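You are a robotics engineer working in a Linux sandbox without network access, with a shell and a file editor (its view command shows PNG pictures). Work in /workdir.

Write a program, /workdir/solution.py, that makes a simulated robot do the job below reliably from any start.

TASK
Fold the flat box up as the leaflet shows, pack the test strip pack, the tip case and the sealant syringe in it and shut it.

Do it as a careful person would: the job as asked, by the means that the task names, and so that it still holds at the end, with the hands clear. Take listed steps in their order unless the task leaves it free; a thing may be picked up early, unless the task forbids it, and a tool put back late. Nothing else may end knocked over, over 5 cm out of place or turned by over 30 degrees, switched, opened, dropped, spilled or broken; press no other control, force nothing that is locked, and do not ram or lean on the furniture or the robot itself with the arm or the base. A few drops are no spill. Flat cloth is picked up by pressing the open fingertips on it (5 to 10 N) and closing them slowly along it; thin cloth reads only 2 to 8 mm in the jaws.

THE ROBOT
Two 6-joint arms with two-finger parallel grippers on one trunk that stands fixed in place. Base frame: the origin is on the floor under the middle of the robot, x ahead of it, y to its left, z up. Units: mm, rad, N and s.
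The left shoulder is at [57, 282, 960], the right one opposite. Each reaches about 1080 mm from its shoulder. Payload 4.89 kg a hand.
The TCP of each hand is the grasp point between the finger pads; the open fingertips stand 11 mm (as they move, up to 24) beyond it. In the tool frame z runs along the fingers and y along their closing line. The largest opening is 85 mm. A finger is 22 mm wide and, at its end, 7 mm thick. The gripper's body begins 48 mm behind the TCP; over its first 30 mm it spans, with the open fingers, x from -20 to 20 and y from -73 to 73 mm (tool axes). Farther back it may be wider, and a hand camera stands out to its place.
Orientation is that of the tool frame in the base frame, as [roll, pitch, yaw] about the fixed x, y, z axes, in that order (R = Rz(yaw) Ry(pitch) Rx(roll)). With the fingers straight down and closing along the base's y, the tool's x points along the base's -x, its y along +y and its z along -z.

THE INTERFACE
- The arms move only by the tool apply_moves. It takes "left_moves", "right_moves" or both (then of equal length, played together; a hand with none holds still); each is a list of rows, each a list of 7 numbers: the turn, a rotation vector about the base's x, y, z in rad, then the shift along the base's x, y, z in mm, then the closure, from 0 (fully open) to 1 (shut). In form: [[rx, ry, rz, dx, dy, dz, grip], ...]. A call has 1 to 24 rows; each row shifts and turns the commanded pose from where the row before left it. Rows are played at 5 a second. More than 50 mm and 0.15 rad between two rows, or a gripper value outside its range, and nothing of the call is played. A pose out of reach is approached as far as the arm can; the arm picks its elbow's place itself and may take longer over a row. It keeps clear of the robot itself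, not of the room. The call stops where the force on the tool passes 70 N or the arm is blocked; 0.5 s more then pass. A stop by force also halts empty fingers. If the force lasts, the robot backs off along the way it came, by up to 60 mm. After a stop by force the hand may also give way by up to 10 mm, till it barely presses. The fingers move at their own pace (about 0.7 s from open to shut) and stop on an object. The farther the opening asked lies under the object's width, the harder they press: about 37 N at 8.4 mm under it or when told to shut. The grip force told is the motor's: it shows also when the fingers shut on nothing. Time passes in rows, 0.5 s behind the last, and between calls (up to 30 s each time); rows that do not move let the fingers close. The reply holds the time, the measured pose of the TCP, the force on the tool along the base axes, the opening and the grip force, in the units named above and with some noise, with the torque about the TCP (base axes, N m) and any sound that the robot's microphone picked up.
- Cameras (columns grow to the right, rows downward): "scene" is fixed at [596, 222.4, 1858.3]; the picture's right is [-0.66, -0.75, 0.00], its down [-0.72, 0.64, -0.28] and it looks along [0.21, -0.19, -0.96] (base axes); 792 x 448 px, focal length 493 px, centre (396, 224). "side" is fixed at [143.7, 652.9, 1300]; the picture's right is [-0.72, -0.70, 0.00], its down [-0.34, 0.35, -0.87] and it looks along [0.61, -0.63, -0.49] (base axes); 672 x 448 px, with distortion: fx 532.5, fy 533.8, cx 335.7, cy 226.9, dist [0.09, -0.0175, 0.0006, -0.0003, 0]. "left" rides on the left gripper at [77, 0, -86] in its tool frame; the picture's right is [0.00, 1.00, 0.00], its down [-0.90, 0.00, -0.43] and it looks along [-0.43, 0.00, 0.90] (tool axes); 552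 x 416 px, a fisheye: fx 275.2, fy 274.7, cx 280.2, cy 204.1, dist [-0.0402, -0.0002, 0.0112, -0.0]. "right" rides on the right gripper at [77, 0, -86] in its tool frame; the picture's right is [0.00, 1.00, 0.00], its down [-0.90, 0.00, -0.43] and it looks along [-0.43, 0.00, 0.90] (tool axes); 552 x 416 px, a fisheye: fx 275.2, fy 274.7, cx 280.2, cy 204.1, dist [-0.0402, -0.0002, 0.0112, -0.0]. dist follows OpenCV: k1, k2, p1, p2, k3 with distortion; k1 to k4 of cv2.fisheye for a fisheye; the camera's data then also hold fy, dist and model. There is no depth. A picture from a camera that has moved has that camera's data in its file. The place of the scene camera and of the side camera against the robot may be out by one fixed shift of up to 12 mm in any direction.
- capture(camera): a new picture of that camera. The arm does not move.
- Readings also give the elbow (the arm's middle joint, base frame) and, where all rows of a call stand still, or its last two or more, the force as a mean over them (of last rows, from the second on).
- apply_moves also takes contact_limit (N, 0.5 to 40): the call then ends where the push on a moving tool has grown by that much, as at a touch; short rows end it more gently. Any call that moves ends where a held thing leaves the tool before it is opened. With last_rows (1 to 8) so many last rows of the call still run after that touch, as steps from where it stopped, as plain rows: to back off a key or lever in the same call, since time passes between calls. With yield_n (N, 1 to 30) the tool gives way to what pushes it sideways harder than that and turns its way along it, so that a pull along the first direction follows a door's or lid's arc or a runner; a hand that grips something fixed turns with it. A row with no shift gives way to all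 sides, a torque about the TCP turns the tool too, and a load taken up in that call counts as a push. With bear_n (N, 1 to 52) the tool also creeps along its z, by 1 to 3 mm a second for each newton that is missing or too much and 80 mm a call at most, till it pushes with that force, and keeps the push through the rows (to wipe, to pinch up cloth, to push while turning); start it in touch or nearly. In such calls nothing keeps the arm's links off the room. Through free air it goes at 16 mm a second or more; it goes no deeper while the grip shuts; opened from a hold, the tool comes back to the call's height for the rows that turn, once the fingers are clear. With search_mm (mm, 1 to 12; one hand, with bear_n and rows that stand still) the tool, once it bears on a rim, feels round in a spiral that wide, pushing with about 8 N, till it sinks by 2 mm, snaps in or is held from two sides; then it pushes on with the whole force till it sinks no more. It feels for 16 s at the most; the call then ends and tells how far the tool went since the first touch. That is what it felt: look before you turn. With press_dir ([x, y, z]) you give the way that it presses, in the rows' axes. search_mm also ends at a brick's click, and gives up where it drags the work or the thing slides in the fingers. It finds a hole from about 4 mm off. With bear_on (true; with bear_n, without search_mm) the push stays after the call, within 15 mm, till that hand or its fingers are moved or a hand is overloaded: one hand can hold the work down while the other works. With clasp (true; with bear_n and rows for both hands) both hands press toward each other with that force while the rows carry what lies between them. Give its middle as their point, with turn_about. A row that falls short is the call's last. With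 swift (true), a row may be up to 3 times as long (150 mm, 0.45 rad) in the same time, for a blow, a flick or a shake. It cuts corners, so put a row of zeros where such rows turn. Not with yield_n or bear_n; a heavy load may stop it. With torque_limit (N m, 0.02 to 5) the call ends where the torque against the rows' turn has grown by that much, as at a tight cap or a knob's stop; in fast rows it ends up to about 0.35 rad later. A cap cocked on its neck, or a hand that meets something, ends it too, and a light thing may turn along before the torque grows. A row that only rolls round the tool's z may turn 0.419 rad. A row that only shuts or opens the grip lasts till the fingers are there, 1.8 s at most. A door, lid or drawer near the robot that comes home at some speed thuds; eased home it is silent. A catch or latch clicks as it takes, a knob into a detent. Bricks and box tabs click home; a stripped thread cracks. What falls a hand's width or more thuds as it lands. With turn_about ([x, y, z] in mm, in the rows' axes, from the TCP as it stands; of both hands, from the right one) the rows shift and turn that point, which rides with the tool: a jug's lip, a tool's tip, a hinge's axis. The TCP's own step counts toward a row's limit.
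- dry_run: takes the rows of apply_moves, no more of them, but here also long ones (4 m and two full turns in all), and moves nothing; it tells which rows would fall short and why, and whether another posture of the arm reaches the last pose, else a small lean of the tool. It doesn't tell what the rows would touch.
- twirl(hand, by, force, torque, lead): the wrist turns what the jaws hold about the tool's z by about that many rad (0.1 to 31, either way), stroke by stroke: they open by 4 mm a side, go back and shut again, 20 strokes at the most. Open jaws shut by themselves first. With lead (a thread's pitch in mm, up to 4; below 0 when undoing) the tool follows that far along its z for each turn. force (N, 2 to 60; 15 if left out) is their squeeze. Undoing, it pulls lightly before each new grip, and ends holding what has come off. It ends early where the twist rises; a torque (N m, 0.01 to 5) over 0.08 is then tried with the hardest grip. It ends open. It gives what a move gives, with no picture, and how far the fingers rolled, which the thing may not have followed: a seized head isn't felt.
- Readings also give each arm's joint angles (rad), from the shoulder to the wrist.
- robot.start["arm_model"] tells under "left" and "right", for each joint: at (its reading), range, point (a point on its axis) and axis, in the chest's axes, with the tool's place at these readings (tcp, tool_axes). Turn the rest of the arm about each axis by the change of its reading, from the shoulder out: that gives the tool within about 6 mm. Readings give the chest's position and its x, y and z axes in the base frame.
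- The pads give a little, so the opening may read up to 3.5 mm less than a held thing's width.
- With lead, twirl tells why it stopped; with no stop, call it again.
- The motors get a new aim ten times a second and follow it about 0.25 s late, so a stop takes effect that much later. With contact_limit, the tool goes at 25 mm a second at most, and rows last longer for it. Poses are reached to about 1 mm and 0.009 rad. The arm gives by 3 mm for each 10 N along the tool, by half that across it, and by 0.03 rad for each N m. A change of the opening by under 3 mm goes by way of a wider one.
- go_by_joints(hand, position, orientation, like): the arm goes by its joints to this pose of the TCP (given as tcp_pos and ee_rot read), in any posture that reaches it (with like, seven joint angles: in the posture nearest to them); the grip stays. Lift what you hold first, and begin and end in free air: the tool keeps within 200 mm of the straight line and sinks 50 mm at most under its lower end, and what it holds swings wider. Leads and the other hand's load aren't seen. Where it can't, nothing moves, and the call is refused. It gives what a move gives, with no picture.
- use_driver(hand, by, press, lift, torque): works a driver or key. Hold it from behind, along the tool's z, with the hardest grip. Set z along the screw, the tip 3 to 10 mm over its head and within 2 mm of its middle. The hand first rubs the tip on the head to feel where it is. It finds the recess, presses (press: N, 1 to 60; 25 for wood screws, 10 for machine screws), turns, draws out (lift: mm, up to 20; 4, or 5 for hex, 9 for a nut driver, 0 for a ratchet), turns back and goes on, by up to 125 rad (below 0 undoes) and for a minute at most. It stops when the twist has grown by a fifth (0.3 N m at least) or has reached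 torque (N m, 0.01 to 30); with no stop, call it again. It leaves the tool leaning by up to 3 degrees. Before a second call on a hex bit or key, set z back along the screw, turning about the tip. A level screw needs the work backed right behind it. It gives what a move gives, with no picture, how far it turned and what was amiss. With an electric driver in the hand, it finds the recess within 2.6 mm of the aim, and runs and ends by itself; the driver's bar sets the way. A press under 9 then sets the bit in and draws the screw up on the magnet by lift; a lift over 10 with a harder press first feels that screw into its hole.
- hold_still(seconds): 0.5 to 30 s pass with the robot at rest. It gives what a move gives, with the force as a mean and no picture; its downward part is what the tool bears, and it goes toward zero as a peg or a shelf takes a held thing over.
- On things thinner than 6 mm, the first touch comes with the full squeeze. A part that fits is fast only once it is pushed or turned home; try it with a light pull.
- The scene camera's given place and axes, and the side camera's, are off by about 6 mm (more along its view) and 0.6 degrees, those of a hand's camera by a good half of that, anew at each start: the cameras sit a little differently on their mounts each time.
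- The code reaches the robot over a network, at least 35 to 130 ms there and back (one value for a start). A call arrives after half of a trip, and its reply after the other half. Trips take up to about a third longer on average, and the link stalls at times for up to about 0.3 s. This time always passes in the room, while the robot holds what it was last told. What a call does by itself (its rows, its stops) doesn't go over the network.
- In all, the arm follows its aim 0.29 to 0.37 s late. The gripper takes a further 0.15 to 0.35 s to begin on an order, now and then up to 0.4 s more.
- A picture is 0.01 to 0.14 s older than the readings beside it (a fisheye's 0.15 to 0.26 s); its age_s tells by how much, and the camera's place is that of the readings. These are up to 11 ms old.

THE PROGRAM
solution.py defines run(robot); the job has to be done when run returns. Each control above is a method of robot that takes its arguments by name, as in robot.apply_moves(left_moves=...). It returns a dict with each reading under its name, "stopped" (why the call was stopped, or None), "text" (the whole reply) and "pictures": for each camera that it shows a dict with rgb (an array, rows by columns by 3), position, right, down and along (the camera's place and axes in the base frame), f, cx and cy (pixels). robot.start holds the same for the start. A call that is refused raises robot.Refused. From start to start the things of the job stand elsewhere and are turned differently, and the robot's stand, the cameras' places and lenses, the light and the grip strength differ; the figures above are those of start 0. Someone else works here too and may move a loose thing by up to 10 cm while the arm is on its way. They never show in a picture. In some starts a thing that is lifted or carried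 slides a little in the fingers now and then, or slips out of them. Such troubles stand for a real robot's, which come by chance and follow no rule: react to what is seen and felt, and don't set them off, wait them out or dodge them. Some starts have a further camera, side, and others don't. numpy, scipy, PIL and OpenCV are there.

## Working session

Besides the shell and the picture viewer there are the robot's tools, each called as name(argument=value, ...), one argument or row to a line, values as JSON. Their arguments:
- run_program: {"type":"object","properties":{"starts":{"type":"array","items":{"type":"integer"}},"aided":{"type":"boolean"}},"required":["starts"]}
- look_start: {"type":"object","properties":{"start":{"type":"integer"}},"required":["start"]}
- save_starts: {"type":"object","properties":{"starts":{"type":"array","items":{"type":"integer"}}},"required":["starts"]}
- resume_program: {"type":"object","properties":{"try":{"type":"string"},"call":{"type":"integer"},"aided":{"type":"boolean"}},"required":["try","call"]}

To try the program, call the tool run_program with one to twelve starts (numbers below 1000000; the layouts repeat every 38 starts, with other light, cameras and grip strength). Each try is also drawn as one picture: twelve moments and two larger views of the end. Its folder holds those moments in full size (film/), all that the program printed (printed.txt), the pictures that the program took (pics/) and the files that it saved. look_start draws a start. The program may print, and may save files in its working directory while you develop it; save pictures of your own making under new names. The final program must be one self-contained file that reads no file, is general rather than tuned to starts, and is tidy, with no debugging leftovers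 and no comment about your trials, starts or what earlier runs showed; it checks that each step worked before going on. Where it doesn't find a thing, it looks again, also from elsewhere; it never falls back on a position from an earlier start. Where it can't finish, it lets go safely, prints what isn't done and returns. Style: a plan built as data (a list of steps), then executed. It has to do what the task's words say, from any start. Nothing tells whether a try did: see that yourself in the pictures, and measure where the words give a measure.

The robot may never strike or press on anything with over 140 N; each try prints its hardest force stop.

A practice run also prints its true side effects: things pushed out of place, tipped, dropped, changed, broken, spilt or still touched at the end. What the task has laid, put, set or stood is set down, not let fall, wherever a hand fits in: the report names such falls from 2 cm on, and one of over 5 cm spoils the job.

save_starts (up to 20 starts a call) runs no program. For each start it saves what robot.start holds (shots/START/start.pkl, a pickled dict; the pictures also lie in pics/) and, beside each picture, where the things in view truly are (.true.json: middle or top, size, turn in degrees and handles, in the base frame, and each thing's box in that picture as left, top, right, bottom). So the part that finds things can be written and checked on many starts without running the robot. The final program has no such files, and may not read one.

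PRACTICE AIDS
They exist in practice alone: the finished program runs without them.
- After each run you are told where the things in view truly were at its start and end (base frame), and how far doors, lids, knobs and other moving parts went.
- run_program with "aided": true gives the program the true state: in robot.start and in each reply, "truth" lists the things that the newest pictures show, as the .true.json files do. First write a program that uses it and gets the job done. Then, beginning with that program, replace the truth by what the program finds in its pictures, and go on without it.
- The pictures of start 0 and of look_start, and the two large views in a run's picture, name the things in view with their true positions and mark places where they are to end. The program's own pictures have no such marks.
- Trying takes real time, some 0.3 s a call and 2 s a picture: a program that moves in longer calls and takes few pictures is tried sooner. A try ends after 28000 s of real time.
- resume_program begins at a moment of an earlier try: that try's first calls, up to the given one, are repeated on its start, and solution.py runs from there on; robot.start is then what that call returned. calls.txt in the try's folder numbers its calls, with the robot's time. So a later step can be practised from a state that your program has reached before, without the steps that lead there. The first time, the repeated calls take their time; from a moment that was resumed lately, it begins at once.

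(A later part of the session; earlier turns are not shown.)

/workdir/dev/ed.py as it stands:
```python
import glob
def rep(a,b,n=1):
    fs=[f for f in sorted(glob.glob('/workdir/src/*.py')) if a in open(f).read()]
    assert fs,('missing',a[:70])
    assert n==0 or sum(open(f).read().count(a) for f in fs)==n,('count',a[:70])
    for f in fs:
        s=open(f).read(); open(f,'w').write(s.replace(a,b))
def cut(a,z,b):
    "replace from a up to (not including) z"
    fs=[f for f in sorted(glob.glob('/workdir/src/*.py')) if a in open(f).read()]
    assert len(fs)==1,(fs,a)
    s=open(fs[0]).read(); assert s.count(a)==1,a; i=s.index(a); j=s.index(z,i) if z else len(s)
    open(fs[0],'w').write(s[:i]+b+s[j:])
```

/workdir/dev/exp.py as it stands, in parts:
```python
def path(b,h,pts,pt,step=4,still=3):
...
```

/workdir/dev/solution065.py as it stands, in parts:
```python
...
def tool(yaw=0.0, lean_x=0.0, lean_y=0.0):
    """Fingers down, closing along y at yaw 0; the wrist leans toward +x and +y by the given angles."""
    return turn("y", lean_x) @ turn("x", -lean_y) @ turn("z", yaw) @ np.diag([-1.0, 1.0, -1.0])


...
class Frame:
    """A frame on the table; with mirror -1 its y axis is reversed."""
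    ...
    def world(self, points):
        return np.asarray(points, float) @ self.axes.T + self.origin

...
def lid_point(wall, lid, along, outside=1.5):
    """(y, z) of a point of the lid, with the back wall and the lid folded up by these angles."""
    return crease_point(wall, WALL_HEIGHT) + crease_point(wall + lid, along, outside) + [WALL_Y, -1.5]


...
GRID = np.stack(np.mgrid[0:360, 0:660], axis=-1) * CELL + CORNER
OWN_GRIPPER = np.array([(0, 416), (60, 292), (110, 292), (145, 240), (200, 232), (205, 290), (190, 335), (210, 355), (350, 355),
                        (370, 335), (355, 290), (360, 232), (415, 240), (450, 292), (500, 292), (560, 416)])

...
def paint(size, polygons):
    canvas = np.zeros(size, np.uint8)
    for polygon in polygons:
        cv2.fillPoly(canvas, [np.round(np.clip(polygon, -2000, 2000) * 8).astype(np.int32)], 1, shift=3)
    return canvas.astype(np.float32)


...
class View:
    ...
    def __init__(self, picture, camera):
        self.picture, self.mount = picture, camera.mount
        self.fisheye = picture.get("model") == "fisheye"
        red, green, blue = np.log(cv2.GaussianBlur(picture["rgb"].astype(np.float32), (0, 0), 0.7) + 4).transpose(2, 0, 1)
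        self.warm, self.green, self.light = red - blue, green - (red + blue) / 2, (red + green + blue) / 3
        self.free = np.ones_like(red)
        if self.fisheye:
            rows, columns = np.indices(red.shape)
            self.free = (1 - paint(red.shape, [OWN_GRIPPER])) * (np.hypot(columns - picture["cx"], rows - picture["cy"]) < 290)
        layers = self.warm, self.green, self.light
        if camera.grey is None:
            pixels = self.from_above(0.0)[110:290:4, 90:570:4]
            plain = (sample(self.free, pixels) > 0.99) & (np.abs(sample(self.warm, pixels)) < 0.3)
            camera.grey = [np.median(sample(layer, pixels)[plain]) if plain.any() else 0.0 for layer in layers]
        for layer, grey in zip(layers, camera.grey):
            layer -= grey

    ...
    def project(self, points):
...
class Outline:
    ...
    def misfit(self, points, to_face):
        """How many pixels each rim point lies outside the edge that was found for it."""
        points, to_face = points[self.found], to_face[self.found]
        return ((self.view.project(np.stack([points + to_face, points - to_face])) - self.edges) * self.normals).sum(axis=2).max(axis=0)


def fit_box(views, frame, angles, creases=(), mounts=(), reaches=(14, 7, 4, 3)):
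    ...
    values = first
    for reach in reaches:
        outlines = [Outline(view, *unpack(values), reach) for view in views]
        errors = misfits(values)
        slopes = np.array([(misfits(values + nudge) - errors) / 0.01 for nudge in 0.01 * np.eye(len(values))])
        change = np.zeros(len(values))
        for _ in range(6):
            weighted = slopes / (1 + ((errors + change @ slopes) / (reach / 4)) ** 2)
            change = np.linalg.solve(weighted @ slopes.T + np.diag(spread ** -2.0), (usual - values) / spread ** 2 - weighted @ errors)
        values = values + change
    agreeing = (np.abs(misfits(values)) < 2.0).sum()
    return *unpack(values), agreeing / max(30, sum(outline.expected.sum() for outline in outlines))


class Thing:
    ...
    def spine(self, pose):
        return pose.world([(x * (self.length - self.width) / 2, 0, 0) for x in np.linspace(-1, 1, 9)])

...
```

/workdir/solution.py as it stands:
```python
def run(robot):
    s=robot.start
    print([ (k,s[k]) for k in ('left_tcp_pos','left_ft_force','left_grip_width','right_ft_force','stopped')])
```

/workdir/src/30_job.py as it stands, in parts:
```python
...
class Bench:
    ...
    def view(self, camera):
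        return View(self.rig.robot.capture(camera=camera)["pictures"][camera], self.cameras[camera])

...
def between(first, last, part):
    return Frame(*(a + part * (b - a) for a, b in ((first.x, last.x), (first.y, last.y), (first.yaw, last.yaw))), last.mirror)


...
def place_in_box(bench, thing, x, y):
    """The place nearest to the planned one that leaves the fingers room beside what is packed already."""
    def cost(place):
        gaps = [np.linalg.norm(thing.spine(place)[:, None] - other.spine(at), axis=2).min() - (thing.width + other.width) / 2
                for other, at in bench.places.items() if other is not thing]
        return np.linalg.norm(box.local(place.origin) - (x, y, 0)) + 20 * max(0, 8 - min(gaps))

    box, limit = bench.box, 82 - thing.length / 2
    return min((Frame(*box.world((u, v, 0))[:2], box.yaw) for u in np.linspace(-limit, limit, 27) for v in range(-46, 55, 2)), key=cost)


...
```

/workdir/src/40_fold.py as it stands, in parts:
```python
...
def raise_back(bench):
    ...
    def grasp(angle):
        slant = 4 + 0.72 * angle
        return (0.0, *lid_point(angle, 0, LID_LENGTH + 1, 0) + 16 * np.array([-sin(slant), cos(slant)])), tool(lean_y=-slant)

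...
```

```bash
cd /workdir && python3 - <<'P'
import sys; sys.path.insert(0,'dev')
from ed import *
rep('''OWN_GRIPPER = np.array([(0, 416), (60, 292), (110, 292), (145, 240), (200, 232), (205, 290), (190, 335), (210, 355), (350, 355),
                        (370, 335), (355, 290), (360, 232), (415, 240), (450, 292), (500, 292), (560, 416)])''',
'''OWN_GRIPPER = np.array([(0, 416), (60, 292), (110, 292), (145, 240), (200, 232), (205, 290), (190, 335), (210, 355),
                        (350, 355), (370, 335), (355, 290), (360, 232), (415, 240), (450, 292), (500, 292), (560, 416)])''')
rep('''            self.free = (1 - paint(red.shape, [OWN_GRIPPER])) * (np.hypot(columns - picture["cx"], rows - picture["cy"]) < 290)''',
'''            in_circle = np.hypot(columns - picture["cx"], rows - picture["cy"]) < 290
            self.free = (1 - paint(red.shape, [OWN_GRIPPER])) * in_circle''')
rep('''        return ((self.view.project(np.stack([points + to_face, points - to_face])) - self.edges) * self.normals).sum(axis=2).max(axis=0)''',
'''        faces = self.view.project(np.stack([points + to_face, points - to_face]))
        return ((faces - self.edges) * self.normals).sum(axis=2).max(axis=0)''')
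rep('''            change = np.linalg.solve(weighted @ slopes.T + np.diag(spread ** -2.0), (usual - values) / spread ** 2 - weighted @ errors)''',
'''            change = np.linalg.solve(weighted @ slopes.T + np.diag(spread ** -2.0),
                                     (usual - values) / spread ** 2 - weighted @ errors)''')
rep('''    return Frame(*(a + part * (b - a) for a, b in ((first.x, last.x), (first.y, last.y), (first.yaw, last.yaw))), last.mirror)''',
'''    pairs = (first.x, last.x), (first.y, last.y), (first.yaw, last.yaw)
    return Frame(*(a + part * (b - a) for a, b in pairs), last.mirror)''')
rep('''        gaps = [np.linalg.norm(thing.spine(place)[:, None] - other.spine(at), axis=2).min() - (thing.width + other.width) / 2
                for other, at in bench.places.items() if other is not thing]''',
'''        gaps = [np.linalg.norm(thing.spine(place)[:, None] - other.spine(at), axis=2).min()
                - (thing.width + other.width) / 2 for other, at in bench.places.items() if other is not thing]''')
rep('''    return min((Frame(*box.world((u, v, 0))[:2], box.yaw) for u in np.linspace(-limit, limit, 27) for v in range(-46, 55, 2)), key=cost)''',
'''    middles = box.world([(u, v, 0) for u in np.linspace(-limit, limit, 27) for v in range(-46, 55, 2)])
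    return min((Frame(*middle[:2], box.yaw) for middle in middles), key=cost)''')
rep('''        return (0.0, *lid_point(angle, 0, LID_LENGTH + 1, 0) + 16 * np.array([-sin(slant), cos(slant)])), tool(lean_y=-slant)''',
'''        y, z = lid_point(angle, 0, LID_LENGTH + 1, 0)
        return (0.0, y - 16 * sin(slant), z + 16 * cos(slant)), tool(lean_y=-slant)''')
P
cat src/*.py > solution.py && python3 -m py_compile solution.py && python3 dev/mock.py 0 2>&1 | tail -3 | cut -c1-200; cat src/*.py > solution.py; cp solution.py dev/solution071.py
```

```text
  trouble the sealant syringe does not lie in the box
pack the sealant syringe 441 964 764
shut the lid 487 1076 865
```

run_program(
  starts=[1141,1182,1223,1264,1305,1346,1387,1428,1469,1510,1551,1592],
)

```text
start 1141: the program ran to its end; ended at 1245 s after 519 calls; force stops 0; side effects: none; picture: runs/071_start1141/film.png
truly, at the start (base frame, mm): flat box middle [693.0, -27.0, 741.0], turned -179.0 degrees; test strip pack middle [638.0, 294.0, 749.0], turned 131.0 degrees; flat box inside top [693.0, -29.0, 743.0], turned -179.0 degrees; tip case middle [908.0, -401.0, 750.0], turned -15.0 degrees; sealant syringe middle [533.0, -409.0, 750.0], turned -6.0 degrees; flat box right front ear middle [569.0, 88.0, 741.0], turned to -0.0 degrees (shut 90.0, open 0.0); flat box lid flap middle [699.0, -364.0, 741.0], turned to 0.0 degrees (shut 90.0, open 0.0); flat box wall top middle [690.0, 119.0, 741.0], turned to -0.0 degrees (shut 90.0, open 0.0); flat box inner wall middle [689.0, 148.0, 741.0], turned to -0.0 degrees (shut 90.0, open 0.0); flat box front wall middle [691.0, 90.0, 741.0], turned to -0.0 degrees (shut 90.0, open 0.0); flat box right side middle [571.0,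 -29.0, 741.0], turned to 0.0 degrees (shut 90.0, open 0.0); flat box right lid wing middle [585.0, -262.0, 741.0], turned to 0.0 degrees (shut 90.0, open 0.0); flat box lid middle [697.0, -256.0, 741.0], turned to 0.0 degrees (shut 90.0, open 0.0); flat box left lid wing middle [809.0, -257.0, 741.0], turned to 0.0 degrees (shut 90.0, open 0.0); flat box left front ear middle [813.0, 93.0, 741.0], turned to -0.0 degrees (shut 90.0, open 0.0); flat box right back ear middle [573.0, -146.0, 741.0], turned to 0.0 degrees (shut 90.0, open 0.0)
truly, at the end (base frame, mm): flat box middle [563.0, 61.0, 741.0], turned -179.0 degrees; test strip pack middle [535.0, 4.0, 752.0], turned -178.0 degrees; flat box inside top [563.0, 59.0, 743.0], turned -179.0 degrees; tip case middle [612.0, 58.0, 753.0], turned 1.0 degrees; sealant syringe middle [539.0, 100.0, 753.0], turned -89.0 degrees; flat box wall top middle [561.0, 149.0, 793.0], turned to 90.5 degrees (shut 90.0, open 0.0); flat box front wall middle [561.0, 152.0, 767.0], turned to 89.4 degrees (shut 90.0, open 0.0); flat box left front ear middle [629.0, 150.0, 767.0], turned to 89.6 degrees (shut 90.0, open 0.0); flat box inner wall middle [561.0, 145.0, 767.0], turned to 88.7 degrees (shut 90.0, open 0.0); flat box lid flap middle [561.0, 141.0, 772.0], turned to 87.3 degrees (shut 90.0, open 0.0); flat box right front ear middle [494.0, 148.0, 767.0], turned to 89.6 degrees (shut 90.0, open 0.0); flat box lid middle [563.0, 53.0, 793.0], turned to 92.4 degrees (shut 90.0, open 0.0); flat box left lid wing middle [654.0, 59.0, 773.0], turned to 93.0 degrees (shut 90.0, open 0.0); flat box left side middle [660.0, 62.0, 767.0], turned to 89.3 degrees (shut 90.0, open 0.0)
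truly, parts that move: flat box right front ear turns from 90 (shut) to 0 (open) degrees: -0 at the start, -0 to 157 on the way, 89.6 at the end; flat box lid flap turns from 90 (shut) to 0 (open) degrees: 0 at the start, 0 to 98.2 on the way, 87.3 at the end; flat box wall top turns from 90 (shut) to 0 (open) degrees: -0 at the start, -0 to 98.5 on the way, 90.5 at the end; flat box inner wall turns from 90 (shut) to 0 (open) degrees: -0 at the start, -0.3 to 110.9 on the way, 88.7 at the end; flat box front wall turns from 90 (shut) to 0 (open) degrees: -0 at the start, -0 to 90.6 on the way, 89.4 at the end; flat box right side turns from 90 (shut) to 0 (open) degrees: 0 at the start, -0.1 to 92 on the way, 89.3 at the end; flat box right lid wing turns from 90 (shut) to 0 (open) degrees: 0 at the start, -0.1 to 160.6 on the way, 92.4 at the end; flat box lid turns from 90 (shut) to 0 (open) degrees: 0 at the start, -1.2 to 92.4 on the way, 92.4 at the end
The box is folded, packed and shut.

start 1182: the program ran to its end; ended at 1229 s after 510 calls; force stops 0; side effects: none; picture: runs/071_start1182/film.png
truly, at the start (base frame, mm): flat box middle [613.0, 144.0, 741.0], turned 177.0 degrees; test strip pack middle [650.0, 402.0, 749.0], turned -171.0 degrees; flat box inside top [613.0, 142.0, 743.0], turned 177.0 degrees; tip case middle [662.0, -322.0, 750.0], turned 92.0 degrees; sealant syringe middle [587.0, -438.0, 750.0], turned 159.0 degrees; flat box lid flap middle [596.0, -193.0, 741.0], turned to 0.0 degrees (shut 90.0, open 0.0); flat box left front ear middle [741.0, 255.0, 741.0], turned to -0.0 degrees (shut 90.0, open 0.0); flat box inner wall middle [622.0, 318.0, 741.0], turned to -0.0 degrees (shut 90.0, open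 0.0); flat box wall top middle [621.0, 290.0, 741.0], turned to -0.0 degrees (shut 90.0, open 0.0); flat box front wall middle [620.0, 261.0, 741.0], turned to -0.0 degrees (shut 90.0, open 0.0); flat box lid middle [602.0, -85.0, 741.0], turned to 0.0 degrees (shut 90.0, open 0.0); flat box left side middle [736.0, 137.0, 741.0], turned to 0.0 degrees (shut 90.0, open 0.0); flat box left lid wing middle [713.0, -94.0, 741.0], turned to 0.0 degrees (shut 90.0, open 0.0); flat box right lid wing middle [490.0, -83.0, 741.0], turned to 0.0 degrees (shut 90.0, open 0.0); flat box right front ear middle [498.0, 267.0, 741.0], turned to -0.0 degrees (shut 90.0, open 0.0); leaflet middle [883.0, -104.0, 873.0], turned -96.0 degrees
truly, at the end (base frame, mm): flat box middle [567.0, 135.0, 741.0], turned 178.0 degrees; test strip pack middle [537.0, 82.0, 752.0], turned 178.0 degrees; flat box inside top [567.0, 133.0, 743.0], turned 178.0 degrees; tip case middle [614.0, 130.0, 753.0], turned 178.0 degrees; sealant syringe middle [554.0, 176.0, 753.0], turned 88.0 degrees; flat box wall top middle [570.0, 223.0, 792.0], turned to 90.7 degrees (shut 90.0, open 0.0); flat box front wall middle [570.0, 226.0, 767.0], turned to 89.4 degrees (shut 90.0, open 0.0); flat box left front ear middle [637.0, 221.0, 767.0], turned to 89.6 degrees (shut 90.0, open 0.0); flat box lid flap middle [570.0, 215.0, 772.0], turned to 87.4 degrees (shut 90.0, open 0.0); flat box inner wall middle [570.0, 219.0, 767.0], turned to 88.5 degrees (shut 90.0, open 0.0); flat box right front ear middle [502.0, 225.0, 767.0], turned to 89.6 degrees (shut 90.0, open 0.0); flat box lid middle [567.0, 127.0, 793.0], turned to 92.3 degrees (shut 90.0, open 0.0); flat box left lid wing middle [658.0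, 128.0, 773.0], turned to 92.7 degrees (shut 90.0, open 0.0); flat box left side middle [664.0, 132.0, 767.0], turned to 89.2 degrees (shut 90.0, open 0.0); flat box right lid wing middle [477.0, 133.0, 773.0], turned to 94.1 degrees (shut 90.0, open 0.0); flat box right side middle [471.0, 137.0, 767.0], turned to 89.2 degrees (shut 90.0, open 0.0)
truly, parts that move: flat box lid flap turns from 90 (shut) to 0 (open) degrees: 0 at the start, 0 to 98.9 on the way, 87.4 at the end; flat box left front ear turns from 90 (shut) to 0 (open) degrees: -0 at the start, -0 to 156.5 on the way, 89.6 at the end; flat box inner wall turns from 90 (shut) to 0 (open) degrees: -0 at the start, -0.3 to 110.7 on the way, 88.5 at the end; flat box wall top turns from 90 (shut) to 0 (open) degrees: -0 at the start, -0 to 98.3 on the way, 90.7 at the end; flat box front wall turns from 90 (shut) to 0 (open) degrees: -0 at the start, -0 to 90.6 on the way, 89.4 at the end; flat box lid turns from 90 (shut) to 0 (open) degrees: 0 at the start, -1.1 to 92.3 on the way, 92.3 at the end; flat box left side turns from 90 (shut) to 0 (open) degrees: 0 at the start, 0 to 92 on the way, 89.2 at the end; flat box left lid wing turns from 90 (shut) to 0 (open) degrees: 0 at the start, -0.1 to 161 on the way, 92.7 at the end
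The box is folded, packed and shut.

start 1223: the program ran to its end; ended at 1236 s after 512 calls; force stops 0; side effects: none; picture: runs/071_start1223/film.png
truly, at the start (base frame, mm): flat box middle [760.0, -104.0, 741.0], turned 17.0 degrees; test strip pack middle [874.0, 309.0, 749.0], turned -48.0 degrees; flat box inside top [759.0, -102.0, 743.0], turned 17.0 degrees; tip case middle [954.0, -410.0, 750.0], turned 147.0 degrees; sealant syringe middle [612.0, -460.0, 750.0], turned 110.0 degrees; flat box left front ear middle [679.0, -253.0, 741.0], turned to -0.0 degrees (shut 90.0, open 0.0); flat box inner wall middle [812.0, -271.0, 741.0], turned to -0.0 degrees (shut 90.0, open 0.0); flat box wall top middle [804.0, -243.0, 741.0], turned to -0.0 degrees (shut 90.0, open 0.0); flat box front wall middle [795.0, -216.0, 741.0], turned to -0.0 degrees (shut 90.0, open 0.0); flat box left side middle [643.0, -141.0, 741.0], turned to 0.0 degrees (shut 90.0, open 0.0); flat box lid flap middle [659.0, 217.0, 741.0], turned to 0.0 degrees (shut 90.0, open 0.0); flat box left lid wing middle [584.0, 84.0, 741.0], turned to 0.0 degrees (shut 90.0, open 0.0); flat box lid middle [691.0, 115.0, 741.0], turned to 0.0 degrees (shut 90.0, open 0.0); flat box left back ear middle [609.0, -29.0, 741.0], turned to 0.0 degrees (shut 90.0, open 0.0); flat box right lid wing middle [797.0, 151.0, 741.0], turned to 0.0 degrees (shut 90.0, open 0.0); flat box back wall middle [725.0, 8.0, 741.0], turned to -0.0 degrees (shut 90.0, open 0.0)
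truly, at the end (base frame, mm): flat box middle [614.0, -101.0, 741.0], turned -1.0 degrees; test strip pack middle [592.0, -46.0, 752.0], turned -1.0 degrees; flat box inside top [614.0, -100.0, 743.0], turned -1.0 degrees; tip case middle [663.0, -96.0, 753.0], turned 179.0 degrees; sealant syringe middle [597.0, -144.0, 753.0], turned 89.0 degrees; flat box wall top middle [613.0, -190.0, 792.0], turned to 90.8 degrees (shut 90.0, open 0.0); flat box front wall middle [613.0, -193.0, 767.0], turned to 89.4 degrees (shut 90.0, open 0.0); flat box right front ear middle [681.0, -190.0, 767.0], turned to 89.6 degrees (shut 90.0, open 0.0); flat box inner wall middle [613.0, -186.0, 767.0], turned to 88.4 degrees (shut 90.0, open 0.0); flat box lid flap middle [613.0, -181.0, 772.0], turned to 87.4 degrees (shut 90.0, open 0.0); flat box left front ear middle [545.0, -189.0, 767.0], turned to 89.6 degrees (shut 90.0, open 0.0); flat box lid middle [614.0, -94.0, 793.0], turned to 92.2 degrees (shut 90.0, open 0.0); flat box right lid wing middle [706.0, -99.0, 773.0], turned to 91.3 degrees (shut 90.0, open 0.0); flat box right side middle [711.0, -102.0, 767.0], turned to 89.2 degrees (shut 90.0, open 0.0); flat box left lid wing middle [523.0, -96.0, 773.0], turned to 93.1 degrees (shut 90.0, open 0.0); flat box left side middle [517.0, -100.0, 767.0], turned to 89.2 degrees (shut 90.0, open 0.0)
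truly, parts that move: flat box left front ear turns from 90 (shut) to 0 (open) degrees: -0 at the start, -0 to 158.1 on the way, 89.6 at the end; flat box inner wall turns from 90 (shut) to 0 (open) degrees: -0 at the start, -0.3 to 110.5 on the way, 88.4 at the end; flat box wall top turns from 90 (shut) to 0 (open) degrees: -0 at the start, -0 to 97.8 on the way, 90.8 at the end; flat box front wall turns from 90 (shut) to 0 (open) degrees: -0 at the start, -0 to 90.6 on the way, 89.4 at the end; flat box left side turns from 90 (shut) to 0 (open) degrees: 0 at the start, 0 to 92 on the way, 89.2 at the end; flat box lid flap turns from 90 (shut) to 0 (open) degrees: 0 at the start, -0.1 to 98.2 on the way, 87.4 at the end; flat box left lid wing turns from 90 (shut) to 0 (open) degrees: 0 at the start, -0.2 to 161.8 on the way, 93.1 at the end; flat box lid turns from 90 (shut) to 0 (open) degrees: 0 at the start, -1.1 to 92.2 on the way, 92.2 at the end
The box is folded, packed and shut.

start 1264: the program ran to its end; ended at 1221 s after 497 calls; force stops 0; side effects: none; picture: runs/071_start1264/film.png
truly, at the start (base frame, mm): flat box middle [649.0, -231.0, 741.0], turned -15.0 degrees; test strip pack middle [644.0, 363.0, 749.0], turned -158.0 degrees; flat box inside top [650.0, -230.0, 743.0], turned -15.0 degrees; tip case middle [798.0, -444.0, 750.0], turned -129.0 degrees; sealant syringe middle [651.0, -529.0, 750.0], turned 53.0 degrees; flat box left lid wing middle [603.0, 23.0, 741.0], turned to 0.0 degrees (shut 90.0, open 0.0); flat box left back ear middle [563.0, -86.0, 741.0], turned to 0.0 degrees (shut 90.0, open 0.0); flat box inner wall middle [603.0, -400.0, 741.0], turned to -0.0 degrees (shut 90.0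, open 0.0); flat box wall top middle [610.0, -372.0, 741.0], turned to -0.0 degrees (shut 90.0, open 0.0); flat box lid middle [710.0, -10.0, 741.0], turned to 0.0 degrees (shut 90.0, open 0.0); flat box front wall middle [618.0, -344.0, 741.0], turned to -0.0 degrees (shut 90.0, open 0.0); flat box back wall middle [681.0, -118.0, 741.0], turned to -0.0 degrees (shut 90.0, open 0.0); flat box left front ear middle [500.0, -312.0, 741.0], turned to -0.0 degrees (shut 90.0, open 0.0); flat box lid flap middle [739.0, 93.0, 741.0], turned to 0.0 degrees (shut 90.0, open 0.0); flat box left side middle [531.0, -199.0, 741.0], turned to 0.0 degrees (shut 90.0, open 0.0); flat box right front ear middle [736.0, -377.0, 741.0], turned to -0.0 degrees (shut 90.0, open 0.0)
truly, at the end (base frame, mm): flat box middle [611.0, -153.0, 741.0], turned -2.0 degrees; test strip pack middle [587.0, -99.0, 752.0], turned 178.0 degrees; flat box inside top [611.0, -152.0, 743.0], turned -2.0 degrees; tip case middle [658.0, -152.0, 753.0], turned 179.0 degrees; sealant syringe middle [590.0, -194.0, 753.0], turned 88.0 degrees; flat box wall top middle [608.0, -242.0, 792.0], turned to 91.1 degrees (shut 90.0, open 0.0); flat box right front ear middle [675.0, -244.0, 767.0], turned to 89.6 degrees (shut 90.0, open 0.0); flat box front wall middle [608.0, -245.0, 767.0], turned to 89.4 degrees (shut 90.0, open 0.0); flat box lid flap middle [608.0, -233.0, 771.0], turned to 87.2 degrees (shut 90.0, open 0.0); flat box inner wall middle [608.0, -238.0, 767.0], turned to 88.1 degrees (shut 90.0, open 0.0); flat box left front ear middle [540.0, -239.0, 767.0], turned to 89.6 degrees (shut 90.0, open 0.0); flat box lid middle [611.0, -146.0, 792.0], turned to 92.5 degrees (shut 90.0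, open 0.0); flat box right lid wing middle [702.0, -153.0, 772.0], turned to 92.6 degrees (shut 90.0, open 0.0); flat box right side middle [708.0, -157.0, 767.0], turned to 89.3 degrees (shut 90.0, open 0.0); flat box left lid wing middle [520.0, -146.0, 772.0], turned to 92.1 degrees (shut 90.0, open 0.0); flat box left side middle [514.0, -150.0, 767.0], turned to 89.3 degrees (shut 90.0, open 0.0)
truly, parts that move: flat box left lid wing turns from 90 (shut) to 0 (open) degrees: 0 at the start, -0.2 to 160 on the way, 92.1 at the end; flat box left back ear turns from 90 (shut) to 0 (open) degrees: 0 at the start, 0 to 157.4 on the way, 89.4 at the end; flat box inner wall turns from 90 (shut) to 0 (open) degrees: -0 at the start, -0.2 to 110.5 on the way, 88.1 at the end; flat box wall top turns from 90 (shut) to 0 (open) degrees: -0 at the start, -0 to 98.6 on the way, 91.1 at the end; flat box lid turns from 90 (shut) to 0 (open) degrees: 0 at the start, -1.2 to 92.5 on the way, 92.5 at the end; flat box front wall turns from 90 (shut) to 0 (open) degrees: -0 at the start, -0 to 90.5 on the way, 89.4 at the end; flat box back wall turns from 90 (shut) to 0 (open) degrees: -0 at the start, -0 to 90.5 on the way, 87.5 at the end; flat box left front ear turns from 90 (shut) to 0 (open) degrees: -0 at the start, -0 to 155.4 on the way, 89.6 at the end
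The box is folded, packed and shut.

start 1305: the program ran to its end; ended at 239 s after 127 calls; force stops 0; side effects: none; picture: runs/071_start1305/film.png
truly, at the start (base frame, mm): flat box middle [724.0, -261.0, 741.0], turned -27.0 degrees; test strip pack middle [630.0, 301.0, 749.0], turned 127.0 degrees; flat box inside top [725.0, -259.0, 743.0], turned -27.0 degrees; tip case middle [832.0, -569.0, 750.0], turned 180.0 degrees; sealant syringe middle [602.0, -563.0, 750.0], turned -22.0 degrees; flat box left back ear middle [667.0, -102.0, 741.0], turned to 0.0 degrees (shut 90.0, open 0.0); flat box inner wall middle [646.0, -417.0, 741.0], turned to -0.0 degrees (shut 90.0, open 0.0); flat box left lid wing middle [728.0, -2.0, 741.0], turned to 0.0 degrees (shut 90.0, open 0.0); flat box wall top middle [659.0, -391.0, 741.0], turned to -0.0 degrees (shut 90.0, open 0.0); flat box left side middle [615.0, -206.0, 741.0], turned to 0.0 degrees (shut 90.0, open 0.0); flat box front wall middle [672.0, -366.0, 741.0], turned to -0.0 degrees (shut 90.0, open 0.0); flat box left front ear middle [563.0, -311.0, 741.0], turned to -0.0 degrees (shut 90.0, open 0.0); flat box right front ear middle [781.0, -420.0, 741.0], turned to -0.0 degrees (shut 90.0, open 0.0); flat box back wall middle [777.0, -156.0, 741.0], turned to -0.0 degrees (shut 90.0, open 0.0); flat box lid middle [827.0, -55.0, 741.0], turned to 0.0 degrees (shut 90.0, open 0.0)
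truly, at the end (base frame, mm): flat box middle [724.0, -261.0, 741.0], turned -27.0 degrees; test strip pack middle [630.0, 301.0, 749.0], turned 127.0 degrees; flat box inside top [725.0, -259.0, 743.0], turned -27.0 degrees; tip case middle [832.0, -569.0, 750.0], turned 180.0 degrees; sealant syringe middle [602.0, -563.0, 750.0], turned -22.0 degrees; flat box inner wall middle [646.0, -417.0, 741.0], turned to -0.0 degrees (shut 90.0, open 0.0); flat box wall top middle [659.0, -391.0, 741.0], turned to -0.0 degrees (shut 90.0, open 0.0); flat box front wall middle [672.0, -366.0, 741.0], turned to -0.0 degrees (shut 90.0, open 0.0); flat box right front ear middle [781.0, -420.0, 741.0], turned to -0.0 degrees (shut 90.0, open 0.0); flat box left front ear middle [563.0, -311.0, 741.0], turned to -0.0 degrees (shut 90.0, open 0.0); flat box right side middle [834.0, -315.0, 741.0], turned to 0.0 degrees (shut 90.0, open 0.0); flat box left side middle [615.0, -206.0, 741.0], turned to 0.0 degrees (shut 90.0, open 0.0); flat box back wall middle [777.0, -156.0, 741.0], turned to -0.0 degrees (shut 90.0, open 0.0); flat box right back ear middle [886.0, -211.0, 741.0], turned to 0.0 degrees (shut 90.0, open 0.0); flat box left back ear middle [667.0, -102.0, 741.0], turned to 0.0 degrees (shut 90.0, open 0.0)
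truly, parts that move: flat box left back ear turns from 90 (shut) to 0 (open) degrees: 0 at the start, 0 to 0 on the way, 0 at the end; flat box inner wall turns from 90 (shut) to 0 (open) degrees: -0 at the start, -0 to -0 on the way, -0 at the end; flat box left lid wing turns from 90 (shut) to 0 (open) degrees: 0 at the start, 0 to 0 on the way, 0 at the end; flat box wall top turns from 90 (shut) to 0 (open) degrees: -0 at the start, -0 to -0 on the way, -0 at the end; flat box left side turns from 90 (shut) to 0 (open) degrees: 0 at the start, 0 to 0 on the way, 0 at the end; flat box front wall turns from 90 (shut) to 0 (open) degrees: -0 at the start, -0 to -0 on the way, -0 at the end; flat box left front ear turns from 90 (shut) to 0 (open) degrees: -0 at the start, -0 to -0 on the way, -0 at the end; flat box right front ear turns from 90 (shut) to 0 (open) degrees: -0 at the start, -0 to -0 on the way, -0 at the end
find the flat box: the flat box is not clearly seen
find the flat box: the flat box is not clearly seen
find the flat box: the flat box is not clearly seen
find the flat box: the flat box is not clearly seen
find the flat box: the flat box is not clearly seen
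Not done: find the flat box; find the things; choose where to fold; set aside what lies in the way; slide the flat box into place; fold up the back ears; fold up the front ears; fold up the sides; fold up the front wall; roll the front wall over into its slots; fold up the lid's wings and flap; fold up the back wall; pack the test strip pack; pack the tip case; pack the sealant syringe; shut the lid

start 1346: the program ran to its end; ended at 1418 s after 594 calls; force stops 0; side effects: none; picture: runs/071_start1346/film.png
truly, at the start (base frame, mm): flat box middle [670.0, -134.0, 741.0], turned 15.0 degrees; test strip pack middle [690.0, 334.0, 749.0], turned -45.0 degrees; flat box inside top [670.0, -133.0, 743.0], turned 15.0 degrees; tip case middle [583.0, -505.0, 750.0], turned -128.0 degrees; sealant syringe middle [552.0, -386.0, 750.0], turned -24.0 degrees; flat box left lid wing middle [501.0, 60.0, 741.0], turned to 0.0 degrees (shut 90.0, open 0.0); flat box lid middle [609.0, 87.0, 741.0], turned to 0.0 degrees (shut 90.0, open 0.0); flat box back wall middle [639.0, -21.0, 741.0], turned to -0.0 degrees (shut 90.0, open 0.0); flat box left back ear middle [522.0, -54.0, 741.0], turned to 0.0 degrees (shut 90.0, open 0.0); flat box lid flap middle [581.0, 190.0, 741.0], turned to 0.0 degrees (shut 90.0, open 0.0); flat box right lid wing middle [716.0, 120.0, 741.0], turned to 0.0 degrees (shut 90.0, open 0.0); flat box left front ear middle [584.0, -280.0, 741.0], turned to -0.0 degrees (shut 90.0, open 0.0); flat box right back ear middle [757.0, 11.0, 741.0], turned to 0.0 degrees (shut 90.0, open 0.0); flat box left side middle [553.0, -167.0, 741.0], turned to 0.0 degrees (shut 90.0, open 0.0); flat box inner wall middle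 [717.0, -303.0, 741.0], turned to -0.0 degrees (shut 90.0, open 0.0); flat box wall top middle [709.0, -275.0, 741.0], turned to -0.0 degrees (shut 90.0, open 0.0)
truly, at the end (base frame, mm): flat box middle [561.0, -134.0, 741.0], turned 0.0 degrees; test strip pack middle [536.0, -80.0, 752.0], turned 0.0 degrees; flat box inside top [561.0, -133.0, 743.0], turned 0.0 degrees; tip case middle [610.0, -129.0, 753.0], turned 179.0 degrees; sealant syringe middle [540.0, -176.0, 753.0], turned -90.0 degrees; flat box wall top middle [561.0, -223.0, 792.0], turned to 90.6 degrees (shut 90.0, open 0.0); flat box front wall middle [561.0, -226.0, 767.0], turned to 89.4 degrees (shut 90.0, open 0.0); flat box right front ear middle [629.0, -223.0, 767.0], turned to 89.6 degrees (shut 90.0, open 0.0); flat box lid flap middle [561.0, -215.0, 772.0], turned to 87.4 degrees (shut 90.0, open 0.0); flat box inner wall middle [561.0, -219.0, 767.0], turned to 88.6 degrees (shut 90.0, open 0.0); flat box left front ear middle [493.0, -223.0, 767.0], turned to 89.6 degrees (shut 90.0, open 0.0); flat box lid middle [561.0, -127.0, 793.0], turned to 92.2 degrees (shut 90.0, open 0.0); flat box right lid wing middle [653.0, -131.0, 773.0], turned to 90.4 degrees (shut 90.0, open 0.0); flat box right side middle [658.0, -135.0, 767.0], turned to 89.2 degrees (shut 90.0, open 0.0); flat box left lid wing middle [471.0, -130.0, 773.0], turned to 93.8 degrees (shut 90.0, open 0.0); flat box left side middle [464.0, -134.0, 767.0], turned to 89.2 degrees (shut 90.0, open 0.0)
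truly, parts that move: flat box left lid wing turns from 90 (shut) to 0 (open) degrees: 0 at the start, -0.5 to 163.2 on the way, 93.8 at the end; flat box lid turns from 90 (shut) to 0 (open) degrees: 0 at the start, -1.1 to 92.2 on the way, 92.2 at the end; flat box back wall turns from 90 (shut) to 0 (open) degrees: -0 at the start, -0.5 to 90.5 on the way, 87.5 at the end; flat box left back ear turns from 90 (shut) to 0 (open) degrees: 0 at the start, 0 to 155.5 on the way, 89.4 at the end; flat box lid flap turns from 90 (shut) to 0 (open) degrees: 0 at the start, 0 to 103 on the way, 87.4 at the end; flat box right lid wing turns from 90 (shut) to 0 (open) degrees: 0 at the start, -0.2 to 157 on the way, 90.4 at the end; flat box left front ear turns from 90 (shut) to 0 (open) degrees: -0 at the start, -0 to 157.4 on the way, 89.6 at the end; flat box right back ear turns from 90 (shut) to 0 (open) degrees: 0 at the start, 0 to 154.1 on the way, 89.4 at the end
slide the flat box into place: the flat box is not where it was left
The box is folded, packed and shut.

start 1387: the program ran to its end; ended at 1287 s after 559 calls; force stops 0; side effects: none; picture: runs/071_start1387/film.png
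truly, at the start (base frame, mm): flat box middle [748.0, -94.0, 741.0], turned -11.0 degrees; test strip pack middle [737.0, 425.0, 749.0], turned 108.0 degrees; flat box inside top [749.0, -92.0, 743.0], turned -11.0 degrees; tip case middle [935.0, -422.0, 750.0], turned 37.0 degrees; sealant syringe middle [640.0, -328.0, 750.0], turned 67.0 degrees; flat box inner wall middle [714.0, -265.0, 741.0], turned to -0.0 degrees (shut 90.0, open 0.0); flat box wall top middle [719.0, -237.0, 741.0], turned to -0.0 degrees (shut 90.0, open 0.0); flat box left front ear middle [605.0, -185.0, 741.0], turned to -0.0 degrees (shut 90.0, open 0.0); flat box front wall middle [725.0, -209.0, 741.0], turned to -0.0 degrees (shut 90.0, open 0.0); flat box left lid wing middle [685.0, 156.0, 741.0], turned to 0.0 degrees (shut 90.0, open 0.0); flat box left back ear middle [652.0, 45.0, 741.0], turned to 0.0 degrees (shut 90.0, open 0.0); flat box right front ear middle [845.0, -233.0, 741.0], turned to -0.0 degrees (shut 90.0, open 0.0); flat box left side middle [629.0, -70.0, 741.0], turned to 0.0 degrees (shut 90.0, open 0.0); flat box lid middle [794.0, 131.0, 741.0], turned to 0.0 degrees (shut 90.0, open 0.0); flat box back wall middle [772.0, 21.0, 741.0], turned to -0.0 degrees (shut 90.0, open 0.0); flat box lid flap middle [815.0, 236.0, 741.0], turned to 0.0 degrees (shut 90.0, open 0.0)
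truly, at the end (base frame, mm): flat box middle [660.0, -38.0, 741.0], turned -3.0 degrees; test strip pack middle [634.0, 17.0, 752.0], turned 177.0 degrees; flat box inside top [660.0, -37.0, 743.0], turned -3.0 degrees; tip case middle [711.0, -39.0, 753.0], turned -3.0 degrees; sealant syringe middle [641.0, -79.0, 753.0], turned 87.0 degrees; flat box wall top middle [656.0, -127.0, 793.0], turned to 90.4 degrees (shut 90.0, open 0.0); flat box right front ear middle [723.0, -130.0, 767.0], turned to 89.6 degrees (shut 90.0, open 0.0); flat box front wall middle [656.0, -130.0, 767.0], turned to 89.4 degrees (shut 90.0, open 0.0); flat box inner wall middle [656.0, -123.0, 767.0], turned to 88.8 degrees (shut 90.0, open 0.0); flat box lid flap middle [656.0, -118.0, 772.0], turned to 87.4 degrees (shut 90.0, open 0.0); flat box left front ear middle [588.0, -123.0, 767.0], turned to 89.6 degrees (shut 90.0, open 0.0); flat box back wall middle [665.0, 54.0, 767.0], turned to 87.5 degrees (shut 90.0, open 0.0); flat box right back ear middle [733.0, 47.0, 767.0], turned to 89.4 degrees (shut 90.0, open 0.0); flat box lid middle [661.0, -31.0, 793.0], turned to 92.2 degrees (shut 90.0, open 0.0)
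truly, parts that move: flat box inner wall turns from 90 (shut) to 0 (open) degrees: -0 at the start, -1.6 to 110.7 on the way, 88.8 at the end; flat box wall top turns from 90 (shut) to 0 (open) degrees: -0 at the start, -0 to 97.8 on the way, 90.4 at the end; flat box left front ear turns from 90 (shut) to 0 (open) degrees: -0 at the start, -0 to 155.3 on the way, 89.6 at the end; flat box front wall turns from 90 (shut) to 0 (open) degrees: -0 at the start, -0 to 90.6 on the way, 89.4 at the end; flat box left lid wing turns from 90 (shut) to 0 (open) degrees: 0 at the start, -0.2 to 157.4 on the way, 90.5 at the end; flat box left back ear turns from 90 (shut) to 0 (open) degrees: 0 at the start, 0 to 157.5 on the way, 89.5 at the end; flat box right front ear turns from 90 (shut) to 0 (open) degrees: -0 at the start, -0 to 153.8 on the way, 89.6 at the end; flat box left side turns from 90 (shut) to 0 (open) degrees: 0 at the start, -0.1 to 92 on the way, 89.2 at the end
The box is folded, packed and shut.

start 1428: the program ran to its end; ended at 1278 s after 531 calls; force stops 0; side effects: none; picture: runs/071_start1428/film.png
truly, at the start (base frame, mm): flat box middle [726.0, -104.0, 741.0], turned 19.0 degrees; test strip pack middle [719.0, 395.0, 749.0], turned 122.0 degrees; flat box inside top [726.0, -103.0, 743.0], turned 19.0 degrees; tip case middle [937.0, -304.0, 750.0], turned -7.0 degrees; sealant syringe middle [631.0, -403.0, 750.0], turned 163.0 degrees; flat box lid flap middle [615.0, 214.0, 741.0], turned to 0.0 degrees (shut 90.0, open 0.0); flat box right lid wing middle [756.0, 152.0, 741.0], turned to 0.0 degrees (shut 90.0, open 0.0); flat box lid middle [651.0, 112.0, 741.0], turned to 0.0 degrees (shut 90.0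, open 0.0); flat box left lid wing middle [544.0, 79.0, 741.0], turned to 0.0 degrees (shut 90.0, open 0.0); flat box left front ear middle [650.0, -255.0, 741.0], turned to -0.0 degrees (shut 90.0, open 0.0); flat box right back ear middle [803.0, 46.0, 741.0], turned to 0.0 degrees (shut 90.0, open 0.0); flat box back wall middle [688.0, 6.0, 741.0], turned to -0.0 degrees (shut 90.0, open 0.0); leaflet middle [990.0, 134.0, 873.0], turned -88.0 degrees; flat box inner wall middle [784.0, -269.0, 741.0], turned to -0.0 degrees (shut 90.0, open 0.0); flat box wall top middle [775.0, -242.0, 741.0], turned to -0.0 degrees (shut 90.0, open 0.0); flat box front wall middle [765.0, -215.0, 741.0], turned to -0.0 degrees (shut 90.0, open 0.0)
truly, at the end (base frame, mm): flat box middle [613.0, -101.0, 741.0], turned 0.0 degrees; test strip pack middle [590.0, -46.0, 752.0], turned 180.0 degrees; flat box inside top [613.0, -99.0, 743.0], turned 0.0 degrees; tip case middle [659.0, -97.0, 753.0], turned 0.0 degrees; sealant syringe middle [595.0, -140.0, 753.0], turned 90.0 degrees; flat box wall top middle [613.0, -189.0, 792.0], turned to 90.6 degrees (shut 90.0, open 0.0); flat box front wall middle [613.0, -193.0, 767.0], turned to 89.4 degrees (shut 90.0, open 0.0); flat box right front ear middle [680.0, -190.0, 767.0], turned to 89.6 degrees (shut 90.0, open 0.0); flat box inner wall middle [613.0, -185.0, 767.0], turned to 88.6 degrees (shut 90.0, open 0.0); flat box lid flap middle [613.0, -181.0, 772.0], turned to 87.3 degrees (shut 90.0, open 0.0); flat box left front ear middle [545.0, -189.0, 767.0], turned to 89.6 degrees (shut 90.0, open 0.0); flat box lid middle [613.0, -94.0, 793.0], turned to 92.3 degrees (shut 90.0, open 0.0); flat box right lid wing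 middle [705.0, -98.0, 773.0], turned to 92.0 degrees (shut 90.0, open 0.0); flat box right side middle [710.0, -101.0, 767.0], turned to 89.2 degrees (shut 90.0, open 0.0); flat box left lid wing middle [522.0, -96.0, 773.0], turned to 93.1 degrees (shut 90.0, open 0.0); flat box left side middle [517.0, -100.0, 767.0], turned to 89.2 degrees (shut 90.0, open 0.0)
truly, parts that move: flat box lid flap turns from 90 (shut) to 0 (open) degrees: 0 at the start, 0 to 100.9 on the way, 87.3 at the end; flat box right lid wing turns from 90 (shut) to 0 (open) degrees: 0 at the start, -0.1 to 159.9 on the way, 92 at the end; flat box lid turns from 90 (shut) to 0 (open) degrees: 0 at the start, -1.2 to 92.3 on the way, 92.3 at the end; flat box left lid wing turns from 90 (shut) to 0 (open) degrees: 0 at the start, -0.4 to 161.9 on the way, 93.1 at the end; flat box left front ear turns from 90 (shut) to 0 (open) degrees: -0 at the start, -0 to 157.4 on the way, 89.6 at the end; flat box right back ear turns from 90 (shut) to 0 (open) degrees: 0 at the start, 0 to 156.6 on the way, 89.5 at the end; flat box back wall turns from 90 (shut) to 0 (open) degrees: -0 at the start, -0 to 90.5 on the way, 87.5 at the end; flat box inner wall turns from 90 (shut) to 0 (open) degrees: -0 at the start, -1.6 to 110.2 on the way, 88.6 at the end
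The box is folded, packed and shut.

start 1469: the program ran to its end; ended at 1279 s after 557 calls; force stops 0; side effects: none; picture: runs/071_start1469/film.png
truly, at the start (base frame, mm): flat box middle [714.0, 100.0, 741.0], turned 168.0 degrees; test strip pack middle [606.0, 385.0, 749.0], turned 45.0 degrees; flat box inside top [714.0, 99.0, 743.0], turned 168.0 degrees; tip case middle [835.0, -339.0, 750.0], turned 33.0 degrees; sealant syringe middle [567.0, -320.0, 750.0], turned -65.0 degrees; flat box right front ear middle [619.0, 240.0, 741.0], turned to -0.0 degrees (shut 90.0, open 0.0); flat box lid flap middle [644.0, -229.0, 741.0], turned to 0.0 degrees (shut 90.0, open 0.0); flat box right side middle [594.0, 125.0, 741.0], turned to 0.0 degrees (shut 90.0, open 0.0); flat box lid middle [667.0, -124.0, 741.0], turned to 0.0 degrees (shut 90.0, open 0.0); flat box wall top middle [744.0, 243.0, 741.0], turned to -0.0 degrees (shut 90.0, open 0.0); flat box front wall middle [738.0, 215.0, 741.0], turned to -0.0 degrees (shut 90.0, open 0.0); flat box inner wall middle [750.0, 271.0, 741.0], turned to -0.0 degrees (shut 90.0, open 0.0); flat box left lid wing middle [776.0, -151.0, 741.0], turned to 0.0 degrees (shut 90.0, open 0.0); flat box right lid wing middle [556.0, -104.0, 741.0], turned to 0.0 degrees (shut 90.0, open 0.0); flat box back wall middle [690.0, -15.0, 741.0], turned to -0.0 degrees (shut 90.0, open 0.0); flat box right back ear middle [571.0, 11.0, 741.0], turned to 0.0 degrees (shut 90.0, open 0.0)
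truly, at the end (base frame, mm): flat box middle [614.0, 88.0, 741.0], turned 179.0 degrees; test strip pack middle [584.0, 34.0, 752.0], turned 0.0 degrees; flat box inside top [614.0, 86.0, 743.0], turned 179.0 degrees; tip case middle [659.0, 84.0, 753.0], turned 0.0 degrees; sealant syringe middle [583.0, 128.0, 753.0], turned -90.0 degrees; flat box wall top middle [615.0, 176.0, 792.0], turned to 91.0 degrees (shut 90.0, open 0.0); flat box front wall middle [615.0, 180.0, 767.0], turned to 89.4 degrees (shut 90.0, open 0.0); flat box left front ear middle [683.0, 176.0, 767.0], turned to 89.6 degrees (shut 90.0, open 0.0); flat box inner wall middle [615.0, 173.0, 767.0], turned to 88.2 degrees (shut 90.0, open 0.0); flat box lid flap middle [615.0, 168.0, 771.0], turned to 87.1 degrees (shut 90.0, open 0.0); flat box right front ear middle [548.0, 177.0, 767.0], turned to 89.6 degrees (shut 90.0, open 0.0); flat box lid middle [614.0, 81.0, 792.0], turned to 92.6 degrees (shut 90.0, open 0.0); flat box left lid wing middle [705.0, 83.0, 772.0], turned to 93.5 degrees (shut 90.0, open 0.0); flat box left side middle [711.0, 87.0, 767.0], turned to 89.3 degrees (shut 90.0, open 0.0); flat box right lid wing middle [523.0, 85.0, 772.0], turned to 92.8 degrees (shut 90.0, open 0.0); flat box right side middle [517.0, 89.0, 767.0], turned to 89.3 degrees (shut 90.0, open 0.0)
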